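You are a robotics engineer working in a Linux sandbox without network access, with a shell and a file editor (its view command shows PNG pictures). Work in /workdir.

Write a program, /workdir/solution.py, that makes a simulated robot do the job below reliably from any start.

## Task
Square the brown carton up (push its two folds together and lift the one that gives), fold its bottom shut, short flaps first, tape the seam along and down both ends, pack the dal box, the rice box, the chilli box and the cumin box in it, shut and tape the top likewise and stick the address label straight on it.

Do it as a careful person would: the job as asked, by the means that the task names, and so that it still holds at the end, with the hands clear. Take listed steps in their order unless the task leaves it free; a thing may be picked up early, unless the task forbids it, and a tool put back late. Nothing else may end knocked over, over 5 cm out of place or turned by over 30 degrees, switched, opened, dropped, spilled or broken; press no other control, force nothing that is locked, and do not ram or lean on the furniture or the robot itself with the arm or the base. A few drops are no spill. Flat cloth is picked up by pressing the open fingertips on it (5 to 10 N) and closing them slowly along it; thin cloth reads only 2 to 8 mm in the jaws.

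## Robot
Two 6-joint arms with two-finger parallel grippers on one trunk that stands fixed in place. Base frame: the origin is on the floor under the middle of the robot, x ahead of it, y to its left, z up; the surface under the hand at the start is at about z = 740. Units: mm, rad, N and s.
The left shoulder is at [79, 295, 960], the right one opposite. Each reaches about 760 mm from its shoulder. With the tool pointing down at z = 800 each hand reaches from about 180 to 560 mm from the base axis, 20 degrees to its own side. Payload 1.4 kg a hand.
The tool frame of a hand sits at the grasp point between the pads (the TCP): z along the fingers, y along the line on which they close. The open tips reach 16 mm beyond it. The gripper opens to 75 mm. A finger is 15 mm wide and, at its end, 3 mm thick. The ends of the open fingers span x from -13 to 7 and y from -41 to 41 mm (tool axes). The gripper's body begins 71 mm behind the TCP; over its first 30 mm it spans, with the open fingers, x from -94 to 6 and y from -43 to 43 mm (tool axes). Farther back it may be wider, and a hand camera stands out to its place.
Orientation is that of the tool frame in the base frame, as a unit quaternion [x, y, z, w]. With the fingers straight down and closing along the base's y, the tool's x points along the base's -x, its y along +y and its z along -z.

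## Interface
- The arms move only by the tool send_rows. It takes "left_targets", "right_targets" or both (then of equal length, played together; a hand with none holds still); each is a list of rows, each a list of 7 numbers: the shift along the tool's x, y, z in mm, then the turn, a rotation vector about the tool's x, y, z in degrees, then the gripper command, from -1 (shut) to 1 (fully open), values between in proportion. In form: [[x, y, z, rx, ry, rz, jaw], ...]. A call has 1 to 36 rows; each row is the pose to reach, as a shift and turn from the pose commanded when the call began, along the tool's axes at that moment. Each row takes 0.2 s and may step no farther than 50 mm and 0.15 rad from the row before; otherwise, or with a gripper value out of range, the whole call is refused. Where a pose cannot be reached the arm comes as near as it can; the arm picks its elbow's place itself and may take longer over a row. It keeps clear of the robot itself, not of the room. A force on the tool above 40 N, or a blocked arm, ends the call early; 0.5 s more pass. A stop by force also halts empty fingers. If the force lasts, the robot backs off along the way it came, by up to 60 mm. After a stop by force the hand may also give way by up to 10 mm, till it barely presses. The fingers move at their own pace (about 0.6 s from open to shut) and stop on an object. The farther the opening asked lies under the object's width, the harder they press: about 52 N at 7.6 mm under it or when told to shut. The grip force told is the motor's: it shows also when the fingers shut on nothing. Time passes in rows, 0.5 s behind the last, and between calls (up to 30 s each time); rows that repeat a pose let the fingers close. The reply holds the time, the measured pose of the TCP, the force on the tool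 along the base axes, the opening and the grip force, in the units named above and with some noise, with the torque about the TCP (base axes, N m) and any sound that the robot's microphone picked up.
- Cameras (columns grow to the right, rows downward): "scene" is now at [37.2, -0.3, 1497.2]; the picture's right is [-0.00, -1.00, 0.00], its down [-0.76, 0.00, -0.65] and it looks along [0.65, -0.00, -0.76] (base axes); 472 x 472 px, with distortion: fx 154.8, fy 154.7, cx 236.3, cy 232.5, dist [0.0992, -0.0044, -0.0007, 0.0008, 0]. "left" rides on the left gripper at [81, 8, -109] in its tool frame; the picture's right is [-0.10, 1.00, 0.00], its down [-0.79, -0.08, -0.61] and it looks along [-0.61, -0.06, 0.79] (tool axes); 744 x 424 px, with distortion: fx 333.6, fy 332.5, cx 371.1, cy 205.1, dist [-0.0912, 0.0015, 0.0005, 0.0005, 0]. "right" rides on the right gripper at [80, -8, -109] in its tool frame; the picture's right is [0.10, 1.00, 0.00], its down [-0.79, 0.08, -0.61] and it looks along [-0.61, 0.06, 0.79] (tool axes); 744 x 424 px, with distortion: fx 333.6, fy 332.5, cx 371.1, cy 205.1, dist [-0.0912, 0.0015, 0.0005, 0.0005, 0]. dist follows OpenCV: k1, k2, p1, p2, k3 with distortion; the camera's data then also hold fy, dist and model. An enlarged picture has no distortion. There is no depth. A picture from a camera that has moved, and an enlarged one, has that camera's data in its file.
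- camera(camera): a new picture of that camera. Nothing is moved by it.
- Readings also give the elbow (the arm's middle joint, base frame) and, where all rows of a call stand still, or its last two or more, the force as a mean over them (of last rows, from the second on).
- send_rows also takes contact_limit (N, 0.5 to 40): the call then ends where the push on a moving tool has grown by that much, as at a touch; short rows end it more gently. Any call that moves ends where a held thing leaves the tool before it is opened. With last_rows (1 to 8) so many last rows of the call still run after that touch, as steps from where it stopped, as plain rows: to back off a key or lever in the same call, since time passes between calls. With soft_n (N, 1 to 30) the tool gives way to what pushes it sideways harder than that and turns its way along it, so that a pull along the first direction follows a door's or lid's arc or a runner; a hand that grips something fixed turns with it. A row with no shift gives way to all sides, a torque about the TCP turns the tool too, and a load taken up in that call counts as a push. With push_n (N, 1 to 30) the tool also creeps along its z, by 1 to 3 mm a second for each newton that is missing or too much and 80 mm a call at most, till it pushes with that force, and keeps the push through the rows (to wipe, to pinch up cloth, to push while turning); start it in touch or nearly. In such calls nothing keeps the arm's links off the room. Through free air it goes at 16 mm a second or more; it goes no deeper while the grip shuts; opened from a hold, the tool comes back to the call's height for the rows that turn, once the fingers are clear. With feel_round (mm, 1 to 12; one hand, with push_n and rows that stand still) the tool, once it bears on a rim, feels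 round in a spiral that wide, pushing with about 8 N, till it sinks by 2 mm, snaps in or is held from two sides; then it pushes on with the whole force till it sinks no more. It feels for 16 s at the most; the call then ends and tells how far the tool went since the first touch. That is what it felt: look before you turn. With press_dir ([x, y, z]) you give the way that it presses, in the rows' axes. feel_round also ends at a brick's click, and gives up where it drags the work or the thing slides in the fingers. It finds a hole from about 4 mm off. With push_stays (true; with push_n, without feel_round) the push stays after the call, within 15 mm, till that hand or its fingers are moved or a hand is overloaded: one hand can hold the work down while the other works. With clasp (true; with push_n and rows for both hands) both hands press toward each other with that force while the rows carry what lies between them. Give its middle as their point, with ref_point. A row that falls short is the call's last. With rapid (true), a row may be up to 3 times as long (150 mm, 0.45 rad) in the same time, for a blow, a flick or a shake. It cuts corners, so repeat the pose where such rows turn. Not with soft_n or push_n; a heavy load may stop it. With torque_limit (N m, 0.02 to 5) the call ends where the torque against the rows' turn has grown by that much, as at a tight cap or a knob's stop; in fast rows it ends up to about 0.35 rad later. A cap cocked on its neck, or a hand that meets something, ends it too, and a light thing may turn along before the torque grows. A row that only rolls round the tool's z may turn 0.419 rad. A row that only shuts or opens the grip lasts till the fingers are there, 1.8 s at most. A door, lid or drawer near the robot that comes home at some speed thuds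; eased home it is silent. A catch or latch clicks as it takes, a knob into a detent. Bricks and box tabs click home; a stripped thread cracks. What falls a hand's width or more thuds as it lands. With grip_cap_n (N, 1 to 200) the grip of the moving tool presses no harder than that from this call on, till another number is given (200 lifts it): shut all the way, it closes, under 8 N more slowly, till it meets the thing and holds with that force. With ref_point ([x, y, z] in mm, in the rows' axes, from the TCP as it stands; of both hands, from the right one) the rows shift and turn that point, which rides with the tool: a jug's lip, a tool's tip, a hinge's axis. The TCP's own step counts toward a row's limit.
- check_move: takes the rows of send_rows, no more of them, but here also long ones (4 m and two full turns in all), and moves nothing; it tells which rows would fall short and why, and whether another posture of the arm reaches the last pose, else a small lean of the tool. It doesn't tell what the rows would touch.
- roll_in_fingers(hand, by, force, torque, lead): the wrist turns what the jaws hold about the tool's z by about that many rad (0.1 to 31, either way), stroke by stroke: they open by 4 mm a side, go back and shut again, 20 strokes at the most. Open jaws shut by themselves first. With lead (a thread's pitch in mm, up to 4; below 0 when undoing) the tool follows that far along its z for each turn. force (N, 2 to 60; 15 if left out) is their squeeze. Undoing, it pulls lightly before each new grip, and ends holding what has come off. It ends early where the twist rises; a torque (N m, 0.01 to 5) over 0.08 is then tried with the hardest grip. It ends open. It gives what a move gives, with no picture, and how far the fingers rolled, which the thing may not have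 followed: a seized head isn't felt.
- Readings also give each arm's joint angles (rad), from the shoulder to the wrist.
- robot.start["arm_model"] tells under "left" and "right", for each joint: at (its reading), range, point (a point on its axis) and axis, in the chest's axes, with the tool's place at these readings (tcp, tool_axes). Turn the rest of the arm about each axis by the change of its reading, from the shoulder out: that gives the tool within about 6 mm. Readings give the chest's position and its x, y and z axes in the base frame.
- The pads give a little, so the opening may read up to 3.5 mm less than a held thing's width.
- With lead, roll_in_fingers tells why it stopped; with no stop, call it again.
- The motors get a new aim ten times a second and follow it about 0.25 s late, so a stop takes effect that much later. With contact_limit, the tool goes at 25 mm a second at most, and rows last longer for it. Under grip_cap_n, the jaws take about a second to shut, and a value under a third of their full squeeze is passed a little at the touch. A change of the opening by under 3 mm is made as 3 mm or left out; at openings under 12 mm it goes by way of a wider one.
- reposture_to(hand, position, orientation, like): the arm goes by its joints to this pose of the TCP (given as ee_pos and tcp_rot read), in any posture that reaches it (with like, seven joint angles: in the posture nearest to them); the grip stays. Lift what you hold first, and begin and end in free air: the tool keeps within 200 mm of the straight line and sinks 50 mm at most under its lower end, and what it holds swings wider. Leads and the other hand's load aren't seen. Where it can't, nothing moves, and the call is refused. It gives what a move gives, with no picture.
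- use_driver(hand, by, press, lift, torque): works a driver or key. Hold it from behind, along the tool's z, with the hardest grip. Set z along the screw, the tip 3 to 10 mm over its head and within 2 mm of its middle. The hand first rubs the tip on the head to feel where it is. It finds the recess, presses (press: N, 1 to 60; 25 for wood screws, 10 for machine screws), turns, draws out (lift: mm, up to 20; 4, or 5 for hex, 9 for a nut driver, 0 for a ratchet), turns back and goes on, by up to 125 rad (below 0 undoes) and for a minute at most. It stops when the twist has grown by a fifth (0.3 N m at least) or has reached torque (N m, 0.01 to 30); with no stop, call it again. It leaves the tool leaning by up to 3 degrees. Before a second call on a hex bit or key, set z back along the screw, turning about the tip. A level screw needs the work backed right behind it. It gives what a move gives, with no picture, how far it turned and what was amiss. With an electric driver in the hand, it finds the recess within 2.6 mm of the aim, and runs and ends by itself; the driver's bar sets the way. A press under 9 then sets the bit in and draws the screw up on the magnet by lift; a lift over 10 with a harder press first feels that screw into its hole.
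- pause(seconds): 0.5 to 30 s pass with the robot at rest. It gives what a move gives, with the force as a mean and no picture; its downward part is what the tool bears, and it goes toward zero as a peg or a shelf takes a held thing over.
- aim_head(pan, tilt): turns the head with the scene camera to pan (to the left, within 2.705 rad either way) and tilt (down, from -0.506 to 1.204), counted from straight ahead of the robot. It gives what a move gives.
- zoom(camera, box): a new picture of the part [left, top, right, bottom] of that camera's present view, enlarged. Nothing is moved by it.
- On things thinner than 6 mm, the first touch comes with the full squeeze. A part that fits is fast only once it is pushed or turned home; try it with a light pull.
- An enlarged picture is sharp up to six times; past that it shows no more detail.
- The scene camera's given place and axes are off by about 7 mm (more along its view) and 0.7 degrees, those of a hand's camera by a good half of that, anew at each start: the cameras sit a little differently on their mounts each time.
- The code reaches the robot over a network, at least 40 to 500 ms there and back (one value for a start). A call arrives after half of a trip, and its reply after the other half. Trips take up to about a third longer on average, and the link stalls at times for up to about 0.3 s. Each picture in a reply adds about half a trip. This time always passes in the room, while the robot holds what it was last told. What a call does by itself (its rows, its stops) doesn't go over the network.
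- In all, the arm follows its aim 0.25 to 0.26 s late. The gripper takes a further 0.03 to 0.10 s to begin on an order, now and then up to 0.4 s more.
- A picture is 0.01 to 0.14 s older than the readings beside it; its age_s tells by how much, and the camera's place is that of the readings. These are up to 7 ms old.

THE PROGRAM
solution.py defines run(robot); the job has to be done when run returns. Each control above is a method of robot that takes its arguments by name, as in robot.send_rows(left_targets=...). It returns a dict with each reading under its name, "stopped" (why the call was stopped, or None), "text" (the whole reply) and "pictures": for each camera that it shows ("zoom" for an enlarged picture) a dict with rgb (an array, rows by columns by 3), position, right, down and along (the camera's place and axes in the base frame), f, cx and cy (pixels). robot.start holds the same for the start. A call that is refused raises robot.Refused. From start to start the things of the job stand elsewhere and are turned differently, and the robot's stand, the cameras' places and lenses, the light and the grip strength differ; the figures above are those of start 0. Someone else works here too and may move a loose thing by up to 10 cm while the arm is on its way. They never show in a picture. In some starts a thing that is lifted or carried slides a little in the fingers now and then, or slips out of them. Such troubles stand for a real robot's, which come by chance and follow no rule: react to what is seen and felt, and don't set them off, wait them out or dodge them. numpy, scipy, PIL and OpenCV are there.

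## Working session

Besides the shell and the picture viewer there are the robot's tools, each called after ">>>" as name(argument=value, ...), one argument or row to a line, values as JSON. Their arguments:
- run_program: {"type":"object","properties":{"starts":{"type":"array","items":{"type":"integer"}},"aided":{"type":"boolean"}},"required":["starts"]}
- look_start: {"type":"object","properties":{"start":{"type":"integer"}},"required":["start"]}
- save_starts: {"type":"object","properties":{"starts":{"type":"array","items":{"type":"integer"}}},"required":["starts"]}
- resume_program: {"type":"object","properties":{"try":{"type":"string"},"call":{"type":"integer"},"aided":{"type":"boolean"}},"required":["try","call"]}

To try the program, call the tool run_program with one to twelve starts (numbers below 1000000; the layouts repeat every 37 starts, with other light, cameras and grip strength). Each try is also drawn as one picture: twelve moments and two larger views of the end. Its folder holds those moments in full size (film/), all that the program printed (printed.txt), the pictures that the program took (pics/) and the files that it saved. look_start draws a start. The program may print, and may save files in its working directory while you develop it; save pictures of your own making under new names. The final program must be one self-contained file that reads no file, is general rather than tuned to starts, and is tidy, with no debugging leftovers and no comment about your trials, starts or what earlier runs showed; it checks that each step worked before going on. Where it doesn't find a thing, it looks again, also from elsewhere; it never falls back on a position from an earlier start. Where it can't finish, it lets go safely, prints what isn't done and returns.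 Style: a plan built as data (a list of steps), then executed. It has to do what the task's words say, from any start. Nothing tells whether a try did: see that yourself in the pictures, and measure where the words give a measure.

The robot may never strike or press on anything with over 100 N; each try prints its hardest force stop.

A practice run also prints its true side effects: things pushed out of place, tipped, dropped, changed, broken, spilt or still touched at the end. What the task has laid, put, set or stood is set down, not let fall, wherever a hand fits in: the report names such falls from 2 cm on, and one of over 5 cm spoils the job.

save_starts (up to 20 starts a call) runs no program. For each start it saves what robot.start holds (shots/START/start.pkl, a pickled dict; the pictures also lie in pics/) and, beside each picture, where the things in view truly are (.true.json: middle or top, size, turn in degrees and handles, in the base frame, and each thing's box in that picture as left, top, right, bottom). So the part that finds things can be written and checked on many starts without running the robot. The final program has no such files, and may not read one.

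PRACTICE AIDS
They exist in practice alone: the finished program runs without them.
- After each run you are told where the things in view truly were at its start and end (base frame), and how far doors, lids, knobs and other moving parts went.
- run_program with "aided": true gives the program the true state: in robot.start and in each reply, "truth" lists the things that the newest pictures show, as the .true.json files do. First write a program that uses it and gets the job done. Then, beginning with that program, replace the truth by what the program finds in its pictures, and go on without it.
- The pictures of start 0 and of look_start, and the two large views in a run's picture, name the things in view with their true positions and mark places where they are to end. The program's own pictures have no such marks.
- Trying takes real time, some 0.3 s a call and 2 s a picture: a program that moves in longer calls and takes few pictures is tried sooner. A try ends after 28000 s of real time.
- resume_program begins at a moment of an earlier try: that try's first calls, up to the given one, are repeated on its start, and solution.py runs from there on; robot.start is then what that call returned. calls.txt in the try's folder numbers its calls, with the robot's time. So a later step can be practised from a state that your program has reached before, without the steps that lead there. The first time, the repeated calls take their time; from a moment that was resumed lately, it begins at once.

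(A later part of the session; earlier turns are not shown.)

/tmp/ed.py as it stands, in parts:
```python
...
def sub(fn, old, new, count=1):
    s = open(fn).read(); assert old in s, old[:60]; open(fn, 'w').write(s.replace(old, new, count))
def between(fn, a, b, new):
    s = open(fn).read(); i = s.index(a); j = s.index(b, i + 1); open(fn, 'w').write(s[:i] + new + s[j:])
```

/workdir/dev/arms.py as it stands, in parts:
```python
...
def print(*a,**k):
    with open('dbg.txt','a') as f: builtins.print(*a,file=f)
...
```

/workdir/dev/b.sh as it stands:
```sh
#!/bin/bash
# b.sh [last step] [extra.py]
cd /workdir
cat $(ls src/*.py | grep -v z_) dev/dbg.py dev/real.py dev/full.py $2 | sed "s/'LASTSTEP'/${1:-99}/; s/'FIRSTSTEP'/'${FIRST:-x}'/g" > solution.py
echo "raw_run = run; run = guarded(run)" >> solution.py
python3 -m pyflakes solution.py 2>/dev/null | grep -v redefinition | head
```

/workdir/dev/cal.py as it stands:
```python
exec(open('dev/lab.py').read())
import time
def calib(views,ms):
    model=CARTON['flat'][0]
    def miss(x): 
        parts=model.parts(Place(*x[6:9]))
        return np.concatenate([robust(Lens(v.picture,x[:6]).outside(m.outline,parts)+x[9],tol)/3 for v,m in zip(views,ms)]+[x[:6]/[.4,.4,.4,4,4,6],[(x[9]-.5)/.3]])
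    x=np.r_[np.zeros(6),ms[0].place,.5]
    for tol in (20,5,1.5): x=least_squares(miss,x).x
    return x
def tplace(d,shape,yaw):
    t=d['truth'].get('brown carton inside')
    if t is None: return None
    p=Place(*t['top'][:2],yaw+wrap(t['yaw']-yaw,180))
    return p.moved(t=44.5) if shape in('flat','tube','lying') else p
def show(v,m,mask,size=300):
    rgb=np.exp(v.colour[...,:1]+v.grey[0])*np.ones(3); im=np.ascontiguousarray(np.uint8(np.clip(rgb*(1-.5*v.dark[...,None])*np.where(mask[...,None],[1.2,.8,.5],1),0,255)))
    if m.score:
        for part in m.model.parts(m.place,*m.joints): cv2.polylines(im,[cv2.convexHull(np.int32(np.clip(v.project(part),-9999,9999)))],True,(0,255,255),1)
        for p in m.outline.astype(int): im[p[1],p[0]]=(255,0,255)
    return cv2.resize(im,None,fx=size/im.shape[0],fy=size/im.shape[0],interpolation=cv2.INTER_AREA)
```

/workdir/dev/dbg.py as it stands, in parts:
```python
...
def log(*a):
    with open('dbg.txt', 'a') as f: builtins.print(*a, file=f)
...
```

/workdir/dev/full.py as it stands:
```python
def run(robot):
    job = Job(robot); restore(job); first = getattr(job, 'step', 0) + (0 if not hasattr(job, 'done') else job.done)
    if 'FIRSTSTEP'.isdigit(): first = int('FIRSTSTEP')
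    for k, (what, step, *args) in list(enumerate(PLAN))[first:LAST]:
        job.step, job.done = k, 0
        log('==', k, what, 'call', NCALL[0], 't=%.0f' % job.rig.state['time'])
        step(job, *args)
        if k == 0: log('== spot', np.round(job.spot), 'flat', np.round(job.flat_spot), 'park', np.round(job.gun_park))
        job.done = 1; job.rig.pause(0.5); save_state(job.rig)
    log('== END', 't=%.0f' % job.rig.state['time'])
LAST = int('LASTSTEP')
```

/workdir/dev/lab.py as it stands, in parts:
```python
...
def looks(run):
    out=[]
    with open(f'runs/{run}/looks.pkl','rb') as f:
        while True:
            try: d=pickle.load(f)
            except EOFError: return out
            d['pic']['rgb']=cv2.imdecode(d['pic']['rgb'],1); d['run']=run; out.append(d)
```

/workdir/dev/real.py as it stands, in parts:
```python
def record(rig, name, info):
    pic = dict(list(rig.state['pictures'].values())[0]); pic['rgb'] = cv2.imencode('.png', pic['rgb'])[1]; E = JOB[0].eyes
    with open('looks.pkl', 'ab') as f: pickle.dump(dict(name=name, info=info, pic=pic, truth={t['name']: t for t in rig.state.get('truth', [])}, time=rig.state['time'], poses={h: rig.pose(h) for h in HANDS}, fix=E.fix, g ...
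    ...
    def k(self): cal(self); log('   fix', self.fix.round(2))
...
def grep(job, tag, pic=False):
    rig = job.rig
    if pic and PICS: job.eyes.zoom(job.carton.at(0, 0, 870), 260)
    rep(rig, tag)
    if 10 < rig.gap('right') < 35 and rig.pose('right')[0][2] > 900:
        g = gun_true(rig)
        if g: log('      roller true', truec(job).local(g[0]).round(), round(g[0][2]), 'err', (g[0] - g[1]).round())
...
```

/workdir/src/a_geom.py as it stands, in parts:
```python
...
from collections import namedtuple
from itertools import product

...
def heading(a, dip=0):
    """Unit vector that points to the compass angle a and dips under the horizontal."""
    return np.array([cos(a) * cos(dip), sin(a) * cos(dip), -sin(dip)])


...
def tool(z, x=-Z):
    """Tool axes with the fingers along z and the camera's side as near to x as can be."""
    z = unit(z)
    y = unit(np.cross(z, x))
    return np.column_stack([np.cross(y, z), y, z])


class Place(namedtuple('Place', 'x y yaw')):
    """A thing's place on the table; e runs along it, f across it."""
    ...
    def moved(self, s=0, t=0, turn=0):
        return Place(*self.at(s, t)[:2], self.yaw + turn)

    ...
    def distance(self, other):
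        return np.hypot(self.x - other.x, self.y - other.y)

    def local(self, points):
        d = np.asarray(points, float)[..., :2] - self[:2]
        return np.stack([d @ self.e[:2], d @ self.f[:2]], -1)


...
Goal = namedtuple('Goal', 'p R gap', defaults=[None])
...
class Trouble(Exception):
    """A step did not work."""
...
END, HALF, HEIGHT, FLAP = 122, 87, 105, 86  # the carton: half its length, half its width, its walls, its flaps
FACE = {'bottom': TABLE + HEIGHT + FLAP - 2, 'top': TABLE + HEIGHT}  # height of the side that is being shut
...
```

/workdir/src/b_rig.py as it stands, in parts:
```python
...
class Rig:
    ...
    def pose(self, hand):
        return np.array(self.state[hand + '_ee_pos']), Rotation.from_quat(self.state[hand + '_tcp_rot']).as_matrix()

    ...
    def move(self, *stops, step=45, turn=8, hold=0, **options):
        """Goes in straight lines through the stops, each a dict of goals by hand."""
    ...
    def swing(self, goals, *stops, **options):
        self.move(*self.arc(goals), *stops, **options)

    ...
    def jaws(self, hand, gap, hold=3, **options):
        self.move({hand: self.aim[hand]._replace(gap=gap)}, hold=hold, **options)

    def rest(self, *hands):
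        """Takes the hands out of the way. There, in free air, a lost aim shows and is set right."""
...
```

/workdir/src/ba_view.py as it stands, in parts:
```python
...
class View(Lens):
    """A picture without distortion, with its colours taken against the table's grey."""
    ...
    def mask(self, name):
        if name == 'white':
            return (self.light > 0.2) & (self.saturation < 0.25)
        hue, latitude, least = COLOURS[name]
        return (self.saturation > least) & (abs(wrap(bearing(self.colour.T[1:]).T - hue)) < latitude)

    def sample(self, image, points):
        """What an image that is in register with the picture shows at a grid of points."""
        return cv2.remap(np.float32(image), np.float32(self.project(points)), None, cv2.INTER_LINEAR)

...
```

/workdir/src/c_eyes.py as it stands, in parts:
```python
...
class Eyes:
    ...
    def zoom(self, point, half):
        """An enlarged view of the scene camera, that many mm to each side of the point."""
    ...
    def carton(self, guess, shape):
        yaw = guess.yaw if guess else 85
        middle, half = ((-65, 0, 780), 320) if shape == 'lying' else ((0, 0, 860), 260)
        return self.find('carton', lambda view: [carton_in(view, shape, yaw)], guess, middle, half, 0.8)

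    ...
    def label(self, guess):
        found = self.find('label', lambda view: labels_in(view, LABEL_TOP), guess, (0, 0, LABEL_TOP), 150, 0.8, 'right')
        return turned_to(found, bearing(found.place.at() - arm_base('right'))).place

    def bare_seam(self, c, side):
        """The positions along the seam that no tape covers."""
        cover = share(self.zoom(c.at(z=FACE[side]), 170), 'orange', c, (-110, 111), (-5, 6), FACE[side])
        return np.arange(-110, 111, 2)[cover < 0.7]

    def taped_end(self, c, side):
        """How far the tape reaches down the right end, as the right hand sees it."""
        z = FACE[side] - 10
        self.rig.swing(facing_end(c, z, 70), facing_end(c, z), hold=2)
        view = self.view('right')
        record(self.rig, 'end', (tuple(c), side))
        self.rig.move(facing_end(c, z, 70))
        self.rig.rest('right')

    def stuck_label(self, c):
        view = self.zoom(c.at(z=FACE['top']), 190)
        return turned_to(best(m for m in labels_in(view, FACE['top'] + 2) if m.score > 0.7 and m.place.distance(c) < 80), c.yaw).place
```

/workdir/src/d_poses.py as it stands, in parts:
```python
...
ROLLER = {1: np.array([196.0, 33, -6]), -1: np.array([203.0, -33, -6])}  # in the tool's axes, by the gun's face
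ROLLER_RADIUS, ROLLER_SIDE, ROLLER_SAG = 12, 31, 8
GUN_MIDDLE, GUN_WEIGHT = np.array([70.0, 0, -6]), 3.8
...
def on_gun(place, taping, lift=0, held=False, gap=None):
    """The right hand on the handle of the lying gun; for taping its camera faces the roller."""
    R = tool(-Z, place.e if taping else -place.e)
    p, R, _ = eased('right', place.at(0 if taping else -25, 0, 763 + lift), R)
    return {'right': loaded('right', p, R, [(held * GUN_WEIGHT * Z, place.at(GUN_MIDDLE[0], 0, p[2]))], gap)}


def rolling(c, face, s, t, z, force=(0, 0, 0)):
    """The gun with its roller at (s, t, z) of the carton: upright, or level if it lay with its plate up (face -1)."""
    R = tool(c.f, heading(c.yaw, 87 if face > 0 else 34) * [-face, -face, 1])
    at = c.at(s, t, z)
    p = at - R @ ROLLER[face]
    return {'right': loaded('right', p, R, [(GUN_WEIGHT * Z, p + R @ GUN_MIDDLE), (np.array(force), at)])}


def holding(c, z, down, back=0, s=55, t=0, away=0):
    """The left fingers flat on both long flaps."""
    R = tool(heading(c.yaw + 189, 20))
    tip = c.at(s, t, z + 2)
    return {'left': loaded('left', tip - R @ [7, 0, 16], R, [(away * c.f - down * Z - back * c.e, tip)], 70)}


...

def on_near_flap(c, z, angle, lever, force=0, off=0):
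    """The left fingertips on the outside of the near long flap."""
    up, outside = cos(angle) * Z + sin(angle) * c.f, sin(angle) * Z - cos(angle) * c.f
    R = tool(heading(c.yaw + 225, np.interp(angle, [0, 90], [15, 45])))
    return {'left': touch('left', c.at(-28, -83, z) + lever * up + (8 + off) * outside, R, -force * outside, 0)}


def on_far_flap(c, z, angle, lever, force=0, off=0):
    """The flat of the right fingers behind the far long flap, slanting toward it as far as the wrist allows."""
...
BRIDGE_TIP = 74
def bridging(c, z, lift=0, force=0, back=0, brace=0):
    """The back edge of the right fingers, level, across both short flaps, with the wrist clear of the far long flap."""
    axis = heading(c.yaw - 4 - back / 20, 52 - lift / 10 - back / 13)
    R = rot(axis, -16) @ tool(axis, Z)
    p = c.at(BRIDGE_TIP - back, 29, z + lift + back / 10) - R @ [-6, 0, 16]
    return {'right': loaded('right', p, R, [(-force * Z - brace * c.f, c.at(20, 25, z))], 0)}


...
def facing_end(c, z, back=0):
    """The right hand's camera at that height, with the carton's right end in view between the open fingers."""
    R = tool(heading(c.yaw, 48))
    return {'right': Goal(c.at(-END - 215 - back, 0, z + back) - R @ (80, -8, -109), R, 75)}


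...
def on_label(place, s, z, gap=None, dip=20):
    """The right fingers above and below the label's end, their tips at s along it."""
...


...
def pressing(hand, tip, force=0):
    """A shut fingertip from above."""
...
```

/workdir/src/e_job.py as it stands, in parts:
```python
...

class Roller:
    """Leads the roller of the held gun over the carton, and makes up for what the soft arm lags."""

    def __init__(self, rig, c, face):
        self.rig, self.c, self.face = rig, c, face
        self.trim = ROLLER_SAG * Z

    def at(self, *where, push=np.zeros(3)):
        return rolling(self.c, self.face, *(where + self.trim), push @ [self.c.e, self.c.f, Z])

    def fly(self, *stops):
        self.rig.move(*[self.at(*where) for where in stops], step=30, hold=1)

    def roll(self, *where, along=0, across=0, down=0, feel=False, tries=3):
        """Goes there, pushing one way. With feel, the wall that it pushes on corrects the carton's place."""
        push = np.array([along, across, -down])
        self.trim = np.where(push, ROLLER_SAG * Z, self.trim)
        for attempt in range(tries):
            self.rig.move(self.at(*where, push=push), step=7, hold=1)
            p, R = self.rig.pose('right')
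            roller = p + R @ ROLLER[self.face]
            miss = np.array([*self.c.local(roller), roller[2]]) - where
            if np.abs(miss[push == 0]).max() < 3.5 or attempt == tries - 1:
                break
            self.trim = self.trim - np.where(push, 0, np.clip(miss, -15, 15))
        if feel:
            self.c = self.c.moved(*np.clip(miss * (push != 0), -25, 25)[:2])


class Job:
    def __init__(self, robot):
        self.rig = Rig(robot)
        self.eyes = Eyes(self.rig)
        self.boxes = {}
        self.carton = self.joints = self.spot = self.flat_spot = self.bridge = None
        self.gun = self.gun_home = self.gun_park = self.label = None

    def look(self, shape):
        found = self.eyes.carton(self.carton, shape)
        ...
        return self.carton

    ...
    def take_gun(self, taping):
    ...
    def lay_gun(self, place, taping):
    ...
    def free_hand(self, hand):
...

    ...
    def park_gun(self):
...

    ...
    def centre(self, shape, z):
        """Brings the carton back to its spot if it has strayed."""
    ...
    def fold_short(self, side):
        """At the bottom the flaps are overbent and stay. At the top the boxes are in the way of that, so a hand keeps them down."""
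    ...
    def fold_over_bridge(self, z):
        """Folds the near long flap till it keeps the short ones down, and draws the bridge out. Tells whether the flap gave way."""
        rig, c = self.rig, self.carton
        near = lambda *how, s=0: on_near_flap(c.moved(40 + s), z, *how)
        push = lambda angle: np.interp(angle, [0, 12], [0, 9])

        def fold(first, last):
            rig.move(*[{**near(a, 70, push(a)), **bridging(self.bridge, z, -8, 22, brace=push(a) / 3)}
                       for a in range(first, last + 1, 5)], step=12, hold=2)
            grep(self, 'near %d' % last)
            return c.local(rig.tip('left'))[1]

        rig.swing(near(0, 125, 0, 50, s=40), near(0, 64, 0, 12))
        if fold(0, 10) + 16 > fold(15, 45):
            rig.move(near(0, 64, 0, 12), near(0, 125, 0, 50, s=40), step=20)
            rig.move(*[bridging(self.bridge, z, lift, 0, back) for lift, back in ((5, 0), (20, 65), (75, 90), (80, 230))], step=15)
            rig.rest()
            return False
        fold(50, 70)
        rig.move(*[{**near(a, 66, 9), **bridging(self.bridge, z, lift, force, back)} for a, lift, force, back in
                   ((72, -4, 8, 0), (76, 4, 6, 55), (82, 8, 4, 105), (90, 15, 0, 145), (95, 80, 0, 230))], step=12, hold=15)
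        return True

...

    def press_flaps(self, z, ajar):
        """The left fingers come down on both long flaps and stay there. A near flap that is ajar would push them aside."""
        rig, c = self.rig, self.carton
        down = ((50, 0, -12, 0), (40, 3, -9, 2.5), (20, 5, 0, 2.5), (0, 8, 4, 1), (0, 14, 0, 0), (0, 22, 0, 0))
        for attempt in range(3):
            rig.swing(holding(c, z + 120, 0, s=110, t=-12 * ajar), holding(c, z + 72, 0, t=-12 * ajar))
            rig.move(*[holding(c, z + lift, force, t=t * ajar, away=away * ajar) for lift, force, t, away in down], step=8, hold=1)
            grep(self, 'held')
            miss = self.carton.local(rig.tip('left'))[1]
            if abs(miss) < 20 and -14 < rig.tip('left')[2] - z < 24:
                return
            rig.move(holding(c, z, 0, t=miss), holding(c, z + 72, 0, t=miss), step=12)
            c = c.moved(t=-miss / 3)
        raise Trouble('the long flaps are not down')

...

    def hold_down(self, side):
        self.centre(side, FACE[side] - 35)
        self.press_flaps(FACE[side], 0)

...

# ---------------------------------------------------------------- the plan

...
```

View /workdir/v/a.png

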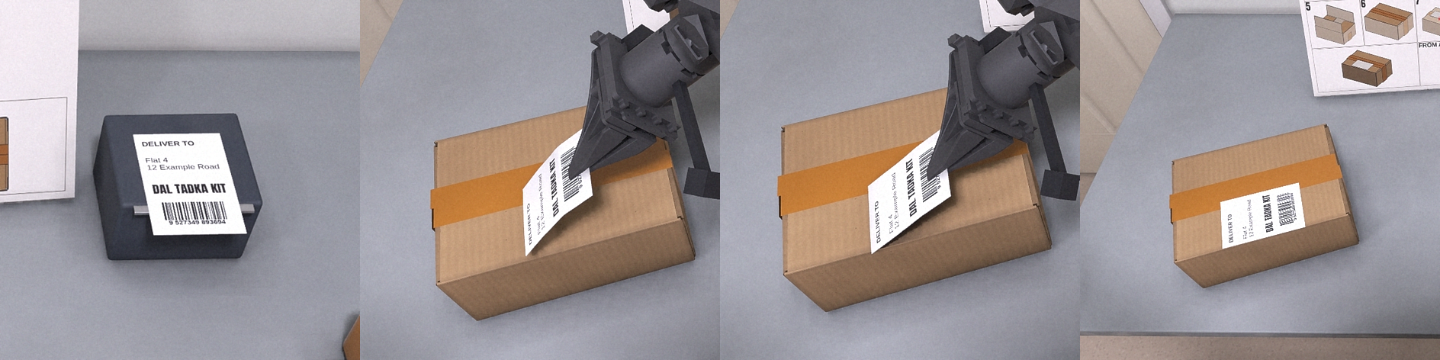

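```bash
cd /workdir && cp -r src src_bak4 && cat > /tmp/e.py <<'EOF'
exec(open('dev/ed.py').read())
J='src/e_job.py'
between(J, "class Roller:", "class Job:", '''class Roller:
    """Leads the roller of the held gun to places (s, t, z) of the carton, whatever the soft arm lags or misreads."""

    def __init__(self, rig, c, face):
        self.rig, self.c, self.face = rig, c, face
        self.lag, self.error = np.zeros(3), -ROLLER_SAG * Z

    def at(self, where, push=np.zeros(3)):
        return rolling(self.c, self.face, *(where + self.lag - self.error), push @ [self.c.e, self.c.f, Z])

    def fly(self, *stops):
        self.rig.move(*map(self.at, stops), step=30, hold=1)

    def roll(self, *where, along=0, across=0, down=0):
        """Goes there, pushing one way. Returns by how much it has missed the place."""
        push = np.array([along, across, -down])
        self.lag = self.lag * (push == 0)
        for attempt in range(3):
            self.rig.move(self.at(where, push), step=7, hold=1)
            p, R = self.rig.pose('right')
            roller = p + R @ ROLLER[self.face]
            miss = np.array([*self.c.local(roller), roller[2]]) + self.error - where
            if np.abs(miss[push == 0]).max() < 4.5 or attempt == 2:
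                return miss
            self.lag = self.lag - np.clip(miss, -15, 15) * (push == 0)

    def feel(self, axis, *where, **push):
        """Touches a face of the carton, which shows where the roller truly is along that axis."""
        for attempt in range(3):
            miss = self.roll(*where, **push)[axis]
            self.error[axis] -= np.clip(miss, -30, 30)
            if abs(miss) < 7:
                break


''')
sub('src/d_poses.py', "ROLLER_RADIUS, ROLLER_SIDE, ROLLER_SAG = 12, 31, 8", "ROLLER_RADIUS, ROLLER_SIDE, ROLLER_SAG = 12, 29, 8")
sub('src/d_poses.py', "c.at(BRIDGE_TIP - back, 29,", "c.at(BRIDGE_TIP - back, 33,")
sub('src/d_poses.py', """    R = tool(heading(c.yaw, 48))
    return {'right': Goal(c.at(-END - 215 - back, 0, z + back) - R @ (80, -8, -109), R, 75)}""",
"""    R = tool(heading(c.yaw, 48 - back / 4))
    return {'right': Goal(c.at(-END - 215 - back, 0, z + back / 2) - R @ (80, -8, -109), R, 75)}""")
between(J, "        fold(50, 70)", "    def press_flaps(", '''        fold(50, 55)
        rig.move(*[{**near(53, 70, 6), **bridging(self.bridge, z, lift, force, back)} for lift, force, back in
                   ((-4, 8, 0), (4, 5, 55), (8, 3, 105), (15, 0, 145), (80, 0, 230))], step=12)
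        grep(self, 'drawn')
        return True

    def fold_long(self, side):
        """Creases the near long flap, while the right hand backs the carton up, and then shuts both."""
        rig, z = self.rig, FACE[side]
        if side == 'top':
            for attempt in range(3):
                if self.fold_over_bridge(z):
                    break
                self.fold_short(side)
            else:
                raise Trouble('the short flaps bar the long one')
        else:
            c = self.look('bottom ajar')
            rig.swing(on_near_flap(c.moved(80), z, 0, 125, off=50), on_near_flap(c, z, 0, 64, off=12))
        c = self.reach_behind(z)
        rig.move(*[{**on_near_flap(c, z, a, *crease(a)), **on_far_flap(c, z, 0, 43, backing(a))}
                   for a in range(55 * (side == 'top'), 96, 5)], step=12, hold=15)
        grep(self, 'long')
        rig.move(*[on_near_flap(c, z, a, lever, off=off) for a, lever, off in ((80, 56, 5), (45, 56, 12), (0, 20, 20))], step=20)
        self.shut_long(z)

    def reach_behind(self, z):
        """The right fingers go behind the far long flap."""
        far = lambda s, lever, off: on_far_flap(self.carton.moved(s), z, 0, lever, off=off)
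        self.rig.swing(far(-160, 85, 25), far(-120, 45, 25))
        self.rig.move(far(-60, 45, 24), far(-10, 45, 22), far(0, 45, 8), step=25, hold=1)
        return self.carton

    def shut_long(self, z):
        """The right hand folds the far long flap, while the left backs the carton up and then holds both flaps down."""
        rig, c = self.rig, self.carton
        rig.move(on_near_flap(c, z, 0, -16, off=15), step=20)
        rig.move(*[{**on_near_flap(c, z, 0, -16, backing(a)), **on_far_flap(c, z, a, *crease(a))} for a in range(0, 96, 5)], step=12, hold=15)
        grep(self, 'far')
        rig.move(on_near_flap(c, z, 0, -10, off=25), on_near_flap(c.moved(60), z, 0, 80, off=50))
        self.press_flaps(z, 1)
        rig.move(on_far_flap(c, z, 90, 56, off=10), on_far_flap(c.moved(-120), z, 80, 56, off=50))
        rig.rest('right')
        grep(self, 'shut', True)

''')
sub('src/d_poses.py', "def on_near_flap(", '''def crease(angle):
    """How far from its fold a long flap is pushed at that angle, and how hard."""
    return np.interp(angle, [0, 40, 90], [64, 68, 61]), np.interp(angle, [0, 12, 65, 95], [0, 7.5, 7.5, 12])


def backing(angle):
    """The force that keeps the carton in place meanwhile."""
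    return np.interp(angle, [0, 12, 40, 85], [0, 7.5, 7.5, 0])


def on_near_flap(''')
between(J, "    def hold_down(self, side):", "# ---------------------------------------------------------------- the plan", '''    def hold_down(self, side, loose=False):
        """Has the carton on its spot with the left hand on its long flaps, which are loose till the first tape is on."""
        rig, z = self.rig, FACE[side]
        c = self.centre(side, z - 35)
        if loose:
            rig.swing(on_near_flap(c.moved(80), z, 0, 125, off=50), on_near_flap(c, z, 0, 20, off=25))
            self.reach_behind(z)
            self.shut_long(z)
        else:
            self.press_flaps(z, 0)

    def let_go(self, side):
        self.rig.move(holding(self.carton, FACE[side] + 10, 0), holding(self.carton, FACE[side] + 80, 0, s=130), step=20)
        self.rig.rest('left')

    def tape(self, side, up_to):
        """Tapes the right end and the seam from there up to that point, which the left hand holds down till it is seen."""
        self.look(side)
        for attempt in range(5):
            if self.carton.distance(self.spot) > 45 or abs(self.carton.yaw - self.spot.yaw) > 10:
                self.let_go(side)
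                self.hold_down(side, up_to == 0)
            self.park_gun()
            try:
                self.take_gun(True)
                self.roll_tape(side)
                self.lay_gun(self.gun_park, True)
            except Slipped:
                self.free_hand('right')
            bare = self.eyes.bare_seam(self.look(side), side)
            grep(self, 'bare %s' % bare[[0, -1]] if np.any(bare < up_to) else 'taped')
            if not np.any(bare < up_to) and self.eyes.taped_end(self.carton, side) >= TAPE_DOWN[side]:
                self.let_go(side)
                self.park_gun()
                return
        raise Trouble('the tape did not stick')

    def roll_tape(self, side):
        """Feels where the roller is, and rolls it the way that it pays the tape out, which depends on how the gun lay."""
        rig, top = self.rig, FACE[side]
        gun = Roller(rig, self.look(side), self.eyes.gun_face)
        end, near, crest = -END - ROLLER_RADIUS, -HALF - ROLLER_SIDE, top + ROLLER_RADIUS
        hold = lambda *force: rig.move(holding(gun.c, top, *force))
        rig.move({**on_gun(self.gun, True, 190, True), **holding(gun.c, top, 22)}, step=30)
        rig.swing(gun.at((-230, 0, top + 70)))
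        gun.fly((-45, 0, top + 70), (-45, 0, crest + 15))
        gun.feel(2, -45, 0, crest, down=2.5)
        grep(self, 'touch')
        gun.fly((-45, 0, top + 45), (-25, near - 40, top + 45))
        gun.fly((-25, near - 35, top - 30))
        gun.roll(-25, near - 20, top - 30)
        gun.error[1] -= np.clip(gun.roll(-25, near, top - 30, across=2.5)[1], -25, 25)
        grep(self, 'side')
        gun.fly((-25, near - 25, top - 28), (-25, near - 25, top + 50), (-80, -30, top + 50), (end - 35, 0, top + 45))
        gun.fly((end - 30, 0, top - 30))
        hold(22, 2)
        gun.feel(0, end, 0, top - 30, along=4.5)
        grep(self, 'feel')

        def along_wall(first, last):
            """The tape is heard as it comes off the roll; if it isn't, the roller runs beside the seam."""
            for aside in (13, -26, 13):
                rig.heard = ''
                gun.roll(end, 0, first, along=7)
                grep(self, 'wall')
                gun.roll(end, 0, last, along=7)
                grep(self, 'wall')
                if 'rip' in rig.heard:
                    break
                gun.error[1] += aside
                gun.fly((end - 20, 0, last), (end - 20, 0, first))

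        def land(s):
            """Sets the roller on the seam, and again farther in if it has gone down past the edge."""
            for attempt in range(3):
                gun.roll(s, 0, crest + 14)
                if gun.roll(s, 0, crest, down=3.5)[2] > -12:
                    break
                gun.fly((end - 15, 0, top - 10), (end - 15, 0, crest + 25))
                gun.error[0] -= 8
            gun.roll(s, 0, crest, down=7.5)
            grep(self, 'top')

        if gun.face > 0:
            along_wall(top - 58, top - 4)
            gun.roll(end - 3, 0, crest + 16)
            hold(16)
            land(-118)
            gun.roll(14, 0, crest, down=7.5)
            grep(self, 'mid')
            gun.fly((10, 0, top + 25), (0, 0, top + 110))
        else:
            gun.fly((end - 20, 0, top - 30), (end - 20, 0, top + 45), (14, 0, top + 45))
            land(14)
            gun.roll(-118, 0, crest, down=7.5)
            grep(self, 'mid')
            gun.fly((-118, 0, top + 30), (end - 22, 0, top + 30))
            gun.roll(end - 15, 0, top - 8)
            along_wall(top - 8, top - 60)
            gun.fly((end - 15, 0, top - 55), (end - 90, 0, top - 20))
        gun.fly((-230, 0, top + 70))

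    # -- the label

    def take_label(self, to):
        """Takes the label by its end and brings it over its place. Returns where the hand has to think that place is."""
        rig, top, aim = self.rig, FACE['top'], to
        self.label = label = self.eyes.label(self.label)
        rig.swing(on_label(label, -110, 880, 30), on_label(label, -85, 822), hold=1)
        rig.move(on_label(label, -35, 812), step=12, hold=1)
        rig.jaws('right', 0)
        rig.move(on_label(label, -50, 830), on_label(label, -70, 890), step=8)
        rig.move(on_label(label, -80, top + 110))
        rig.swing(on_label(aim, -27, top + 105, dip=32))
        for attempt in range(4):
            rig.move(on_label(aim, -27, top + 105, dip=32), on_label(aim, -27, top + 40, dip=32), step=10, hold=2)
            seen = self.eyes.held_label(to)
            grep(self, 'label %s' % (seen and np.r_[to.local(seen.at()), seen.yaw - to.yaw].round(1)))
            if seen is None:
                return None
            aside, turn = to.local(seen.at())[1], seen.yaw - to.yaw
            if abs(aside) < 5 and abs(turn) < 2 or attempt == 3:
                return aim
            rig.move(on_label(aim, -27, top + 105, dip=32), step=15)
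            aim = aim.moved(0, -np.clip(aside, -25, 25), -np.clip(turn, -12, 12))

    def stick_label(self):
        """Lays the label on the near flap, pins it with a fingertip while the fingers come off it, and presses it all over."""
        rig, top = self.rig, FACE['top']
        to = self.centre('top', top - 35).moved(t=-42)
        for attempt in range(3):
            try:
                aim = self.take_label(to)
                if aim:
                    break
            except Slipped:
                pass
            self.free_hand('right')
        else:
            raise Trouble('could not take the label')
        rig.move(on_label(aim, -27, top + 4, dip=32), step=8, hold=2)
        rig.swing(pressing('left', to.at(60, 0, top + 70)), pressing('left', to.at(25, 0, top + 15)))
        rig.move(pressing('left', to.at(25, 0, top), 5), step=8, hold=2)
        rig.jaws('right', 12)
        rig.move(on_label(aim, -70, top + 10, dip=32), step=8)
        rig.move(on_label(aim, -130, top + 90, dip=32))
        rig.rest('right')
        for s in (40, 14, -14, -40):
            rig.move(*[pressing('left', to.at(s, t, top + z), force) for t in (-22, 22) for z, force in ((12, 0), (0, 6), (0, 6), (12, 0))], step=20)
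        rig.move(pressing('left', to.at(60, 0, top + 70)))
        rig.rest('left')
        c = self.look('top')
        stuck = self.eyes.stuck_label(c)
        grep(self, 'stuck %s %s' % (stuck and c.local(stuck.at()).round(), stuck and round(stuck.yaw - c.yaw, 1)))
        if not stuck or abs(stuck.yaw - c.yaw) > 6:
            raise Trouble('the label does not lie straight on the top')


''')
sub(J, "class Roller:", "TAPE_DOWN = {'bottom': 48, 'top': 80}  # at the top, the strip on an end meets the one from the bottom\n\n\nclass Roller:")
between('src/c_eyes.py', "    def taped_end(", "    def stuck_label(", '''    def taped_end(self, c, side):
        """How far the tape reaches down the right end without a break, as the right hand sees it."""
        z = FACE[side] - 10
        self.rig.swing(facing_end(c, z, 70), facing_end(c, z), hold=2)
        view = self.view('right')
        record(self.rig, 'end', (tuple(c), side))
        self.rig.move(facing_end(c, z, 70))
        self.rig.rest('right')
        wall = c.points(np.array([[(-END, t, z + dz) for t in range(-60, 61, 2)] for dz in range(40, -130, -2)]))
        taped = view.sample(view.mask('orange'), wall).sum(1) > 12
        log('   end', 2 * max((len(list(rows)) for covered, rows in groupby(taped) if covered), default=0))
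        return 2 * max((len(list(rows)) for covered, rows in groupby(taped) if covered), default=0)

    def held_label(self, place):
        """Where the label will come to lie, to judge by its free edge, which rests on the carton. None if there is none."""
        view = self.zoom(place.at(z=FACE['top']), 150)
        record(self.rig, 'held label', tuple(place))
        grid = np.stack(np.meshgrid(np.arange(-20, 115), np.arange(-75, 76), [FACE['top'] + 1], indexing='ij'), -1)[:, :, 0]
        white = cv2.morphologyEx(np.uint8(view.sample(view.mask('white'), place.points(grid)) > 0.5), cv2.MORPH_OPEN, np.ones((2, 2)))
        points = grid[white > 0][:, :2]
        if len(points) > 800:
            near, far = (points[np.argmax(points @ [1, way])] for way in (-0.5, 0.5))
            edge = np.array([points[points[:, 1] == t].max(0) for t in range(near[1] + 5, far[1] - 4) if t in points[:, 1]])
            if len(edge) > 40:
                return place.moved(*(near + far) / 2, np.degrees(np.arctan(np.polyfit(edge[:, 1], edge[:, 0], 1)[0]))).moved(-57)

''')
sub('src/a_geom.py', "import product", "import groupby, product")
EOF
python3 /tmp/e.py; dev/b.sh; sed -n '/^class Place/,/^class Room/p' src/a_geom.py | head -36; cat > /tmp/a.py <<'EOF'
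exec(open('dev/cal.py').read())
L=looks('086_start17'); k=[i for i,l in enumerate(L) if l['name']=='held label']
l=L[k[1]]; to=Place(*l['info']); E=Eyes(None); E.zoom=lambda *a: View(l['pic'],l['fix'],l['grey']); record=lambda *a:0
s=E.held_label(to); print(to.local(s.at()), s.yaw-to.yaw)
EOF
python3 /tmp/a.py
```

```text
class Place(namedtuple('Place', 'x y yaw')):
    """A thing's place on the table; e runs along it, f across it."""

    @property
    def e(self):
        return heading(self.yaw)

    @property
    def f(self):
        return heading(self.yaw - 90)

    def at(self, s=0, t=0, z=0):
        return np.array([self.x, self.y, z]) + s * self.e + t * self.f

    def points(self, local):
        return self.at() + np.asarray(local, float) @ [self.e, self.f, Z]

    def moved(self, s=0, t=0, turn=0):
        return Place(*self.at(s, t)[:2], self.yaw + turn)

    def toward(self, other, part):
        return Place(*(np.array(self) + part * (np.array(other) - np.array(self))))

    def distance(self, other):
        return np.hypot(self.x - other.x, self.y - other.y)

    def local(self, points):
        d = np.asarray(points, float)[..., :2] - self[:2]
        return np.stack([d @ self.e[:2], d @ self.f[:2]], -1)


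# ---------------------------------------------------------------- the arms' model

LOW = np.degrees([-2.583, -1.535, 0.035, -1.535, 0.035, -2.059])
HIGH = np.degrees([3.019, 2.059, 3.054, 1.535, 3.106, 2.059])
UPPER, FORE, KINK, LINK = 264.0, 252.25, 13.76, 73.9Traceback (most recent call last):
  File "/tmp/a.py", line 4, in <module>
    s=E.held_label(to); print(to.local(s.at()), s.yaw-to.yaw)
  File "<string>", line 720, in held_label
TypeError: 'numpy.float64' object cannot be interpreted as an integer
```

```bash
cd /workdir && wc -l src/*.py && cat dev/b.sh && grep -n "def held_label" -A48 src/c_eyes.py
```

```text
  164 src/a_geom.py
   92 src/b_rig.py
  134 src/ba_view.py
   57 src/bb_table.py
   63 src/bc_models.py
  216 src/c_eyes.py
  216 src/d_poses.py
  743 src/e_job.py
 1685 total
#!/bin/bash
# b.sh [last step] [extra.py]
cd /workdir
cat $(ls src/*.py | grep -v z_) dev/dbg.py dev/real.py dev/full.py $2 | sed "s/'LASTSTEP'/${1:-99}/; s/'FIRSTSTEP'/'${FIRST:-x}'/g" > solution.py
echo "raw_run = run; run = guarded(run)" >> solution.py
python3 -m pyflakes solution.py 2>/dev/null | grep -v redefinition | head
201:    def held_label(self, place):
202-        """Where the label will come to lie, to judge by its free edge, which rests on the carton. None if there is none."""
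203-        view = self.zoom(place.at(z=FACE['top']), 150)
204-        record(self.rig, 'held label', tuple(place))
205-        grid = np.stack(np.meshgrid(np.arange(-20, 115), np.arange(-75, 76), [FACE['top'] + 1], indexing='ij'), -1)[:, :, 0]
206-        white = cv2.morphologyEx(np.uint8(view.sample(view.mask('white'), place.points(grid)) > 0.5), cv2.MORPH_OPEN, np.ones((2, 2)))
207-        points = grid[white > 0][:, :2]
208-        if len(points) > 800:
209-            near, far = (points[np.argmax(points @ [1, way])] for way in (-0.5, 0.5))
210-            edge = np.array([points[points[:, 1] == t].max(0) for t in range(near[1] + 5, far[1] - 4) if t in points[:, 1]])
211-            if len(edge) > 40:
212-                return place.moved(*(near + far) / 2, np.degrees(np.arctan(np.polyfit(edge[:, 1], edge[:, 0], 1)[0]))).moved(-57)
213-
214-    def stuck_label(self, c):
215-        view = self.zoom(c.at(z=FACE['top']), 190)
216-        return turned_to(best(m for m in labels_in(view, FACE['top'] + 2) if m.score > 0.7 and m.place.distance(c) < 80), c.yaw).place
```

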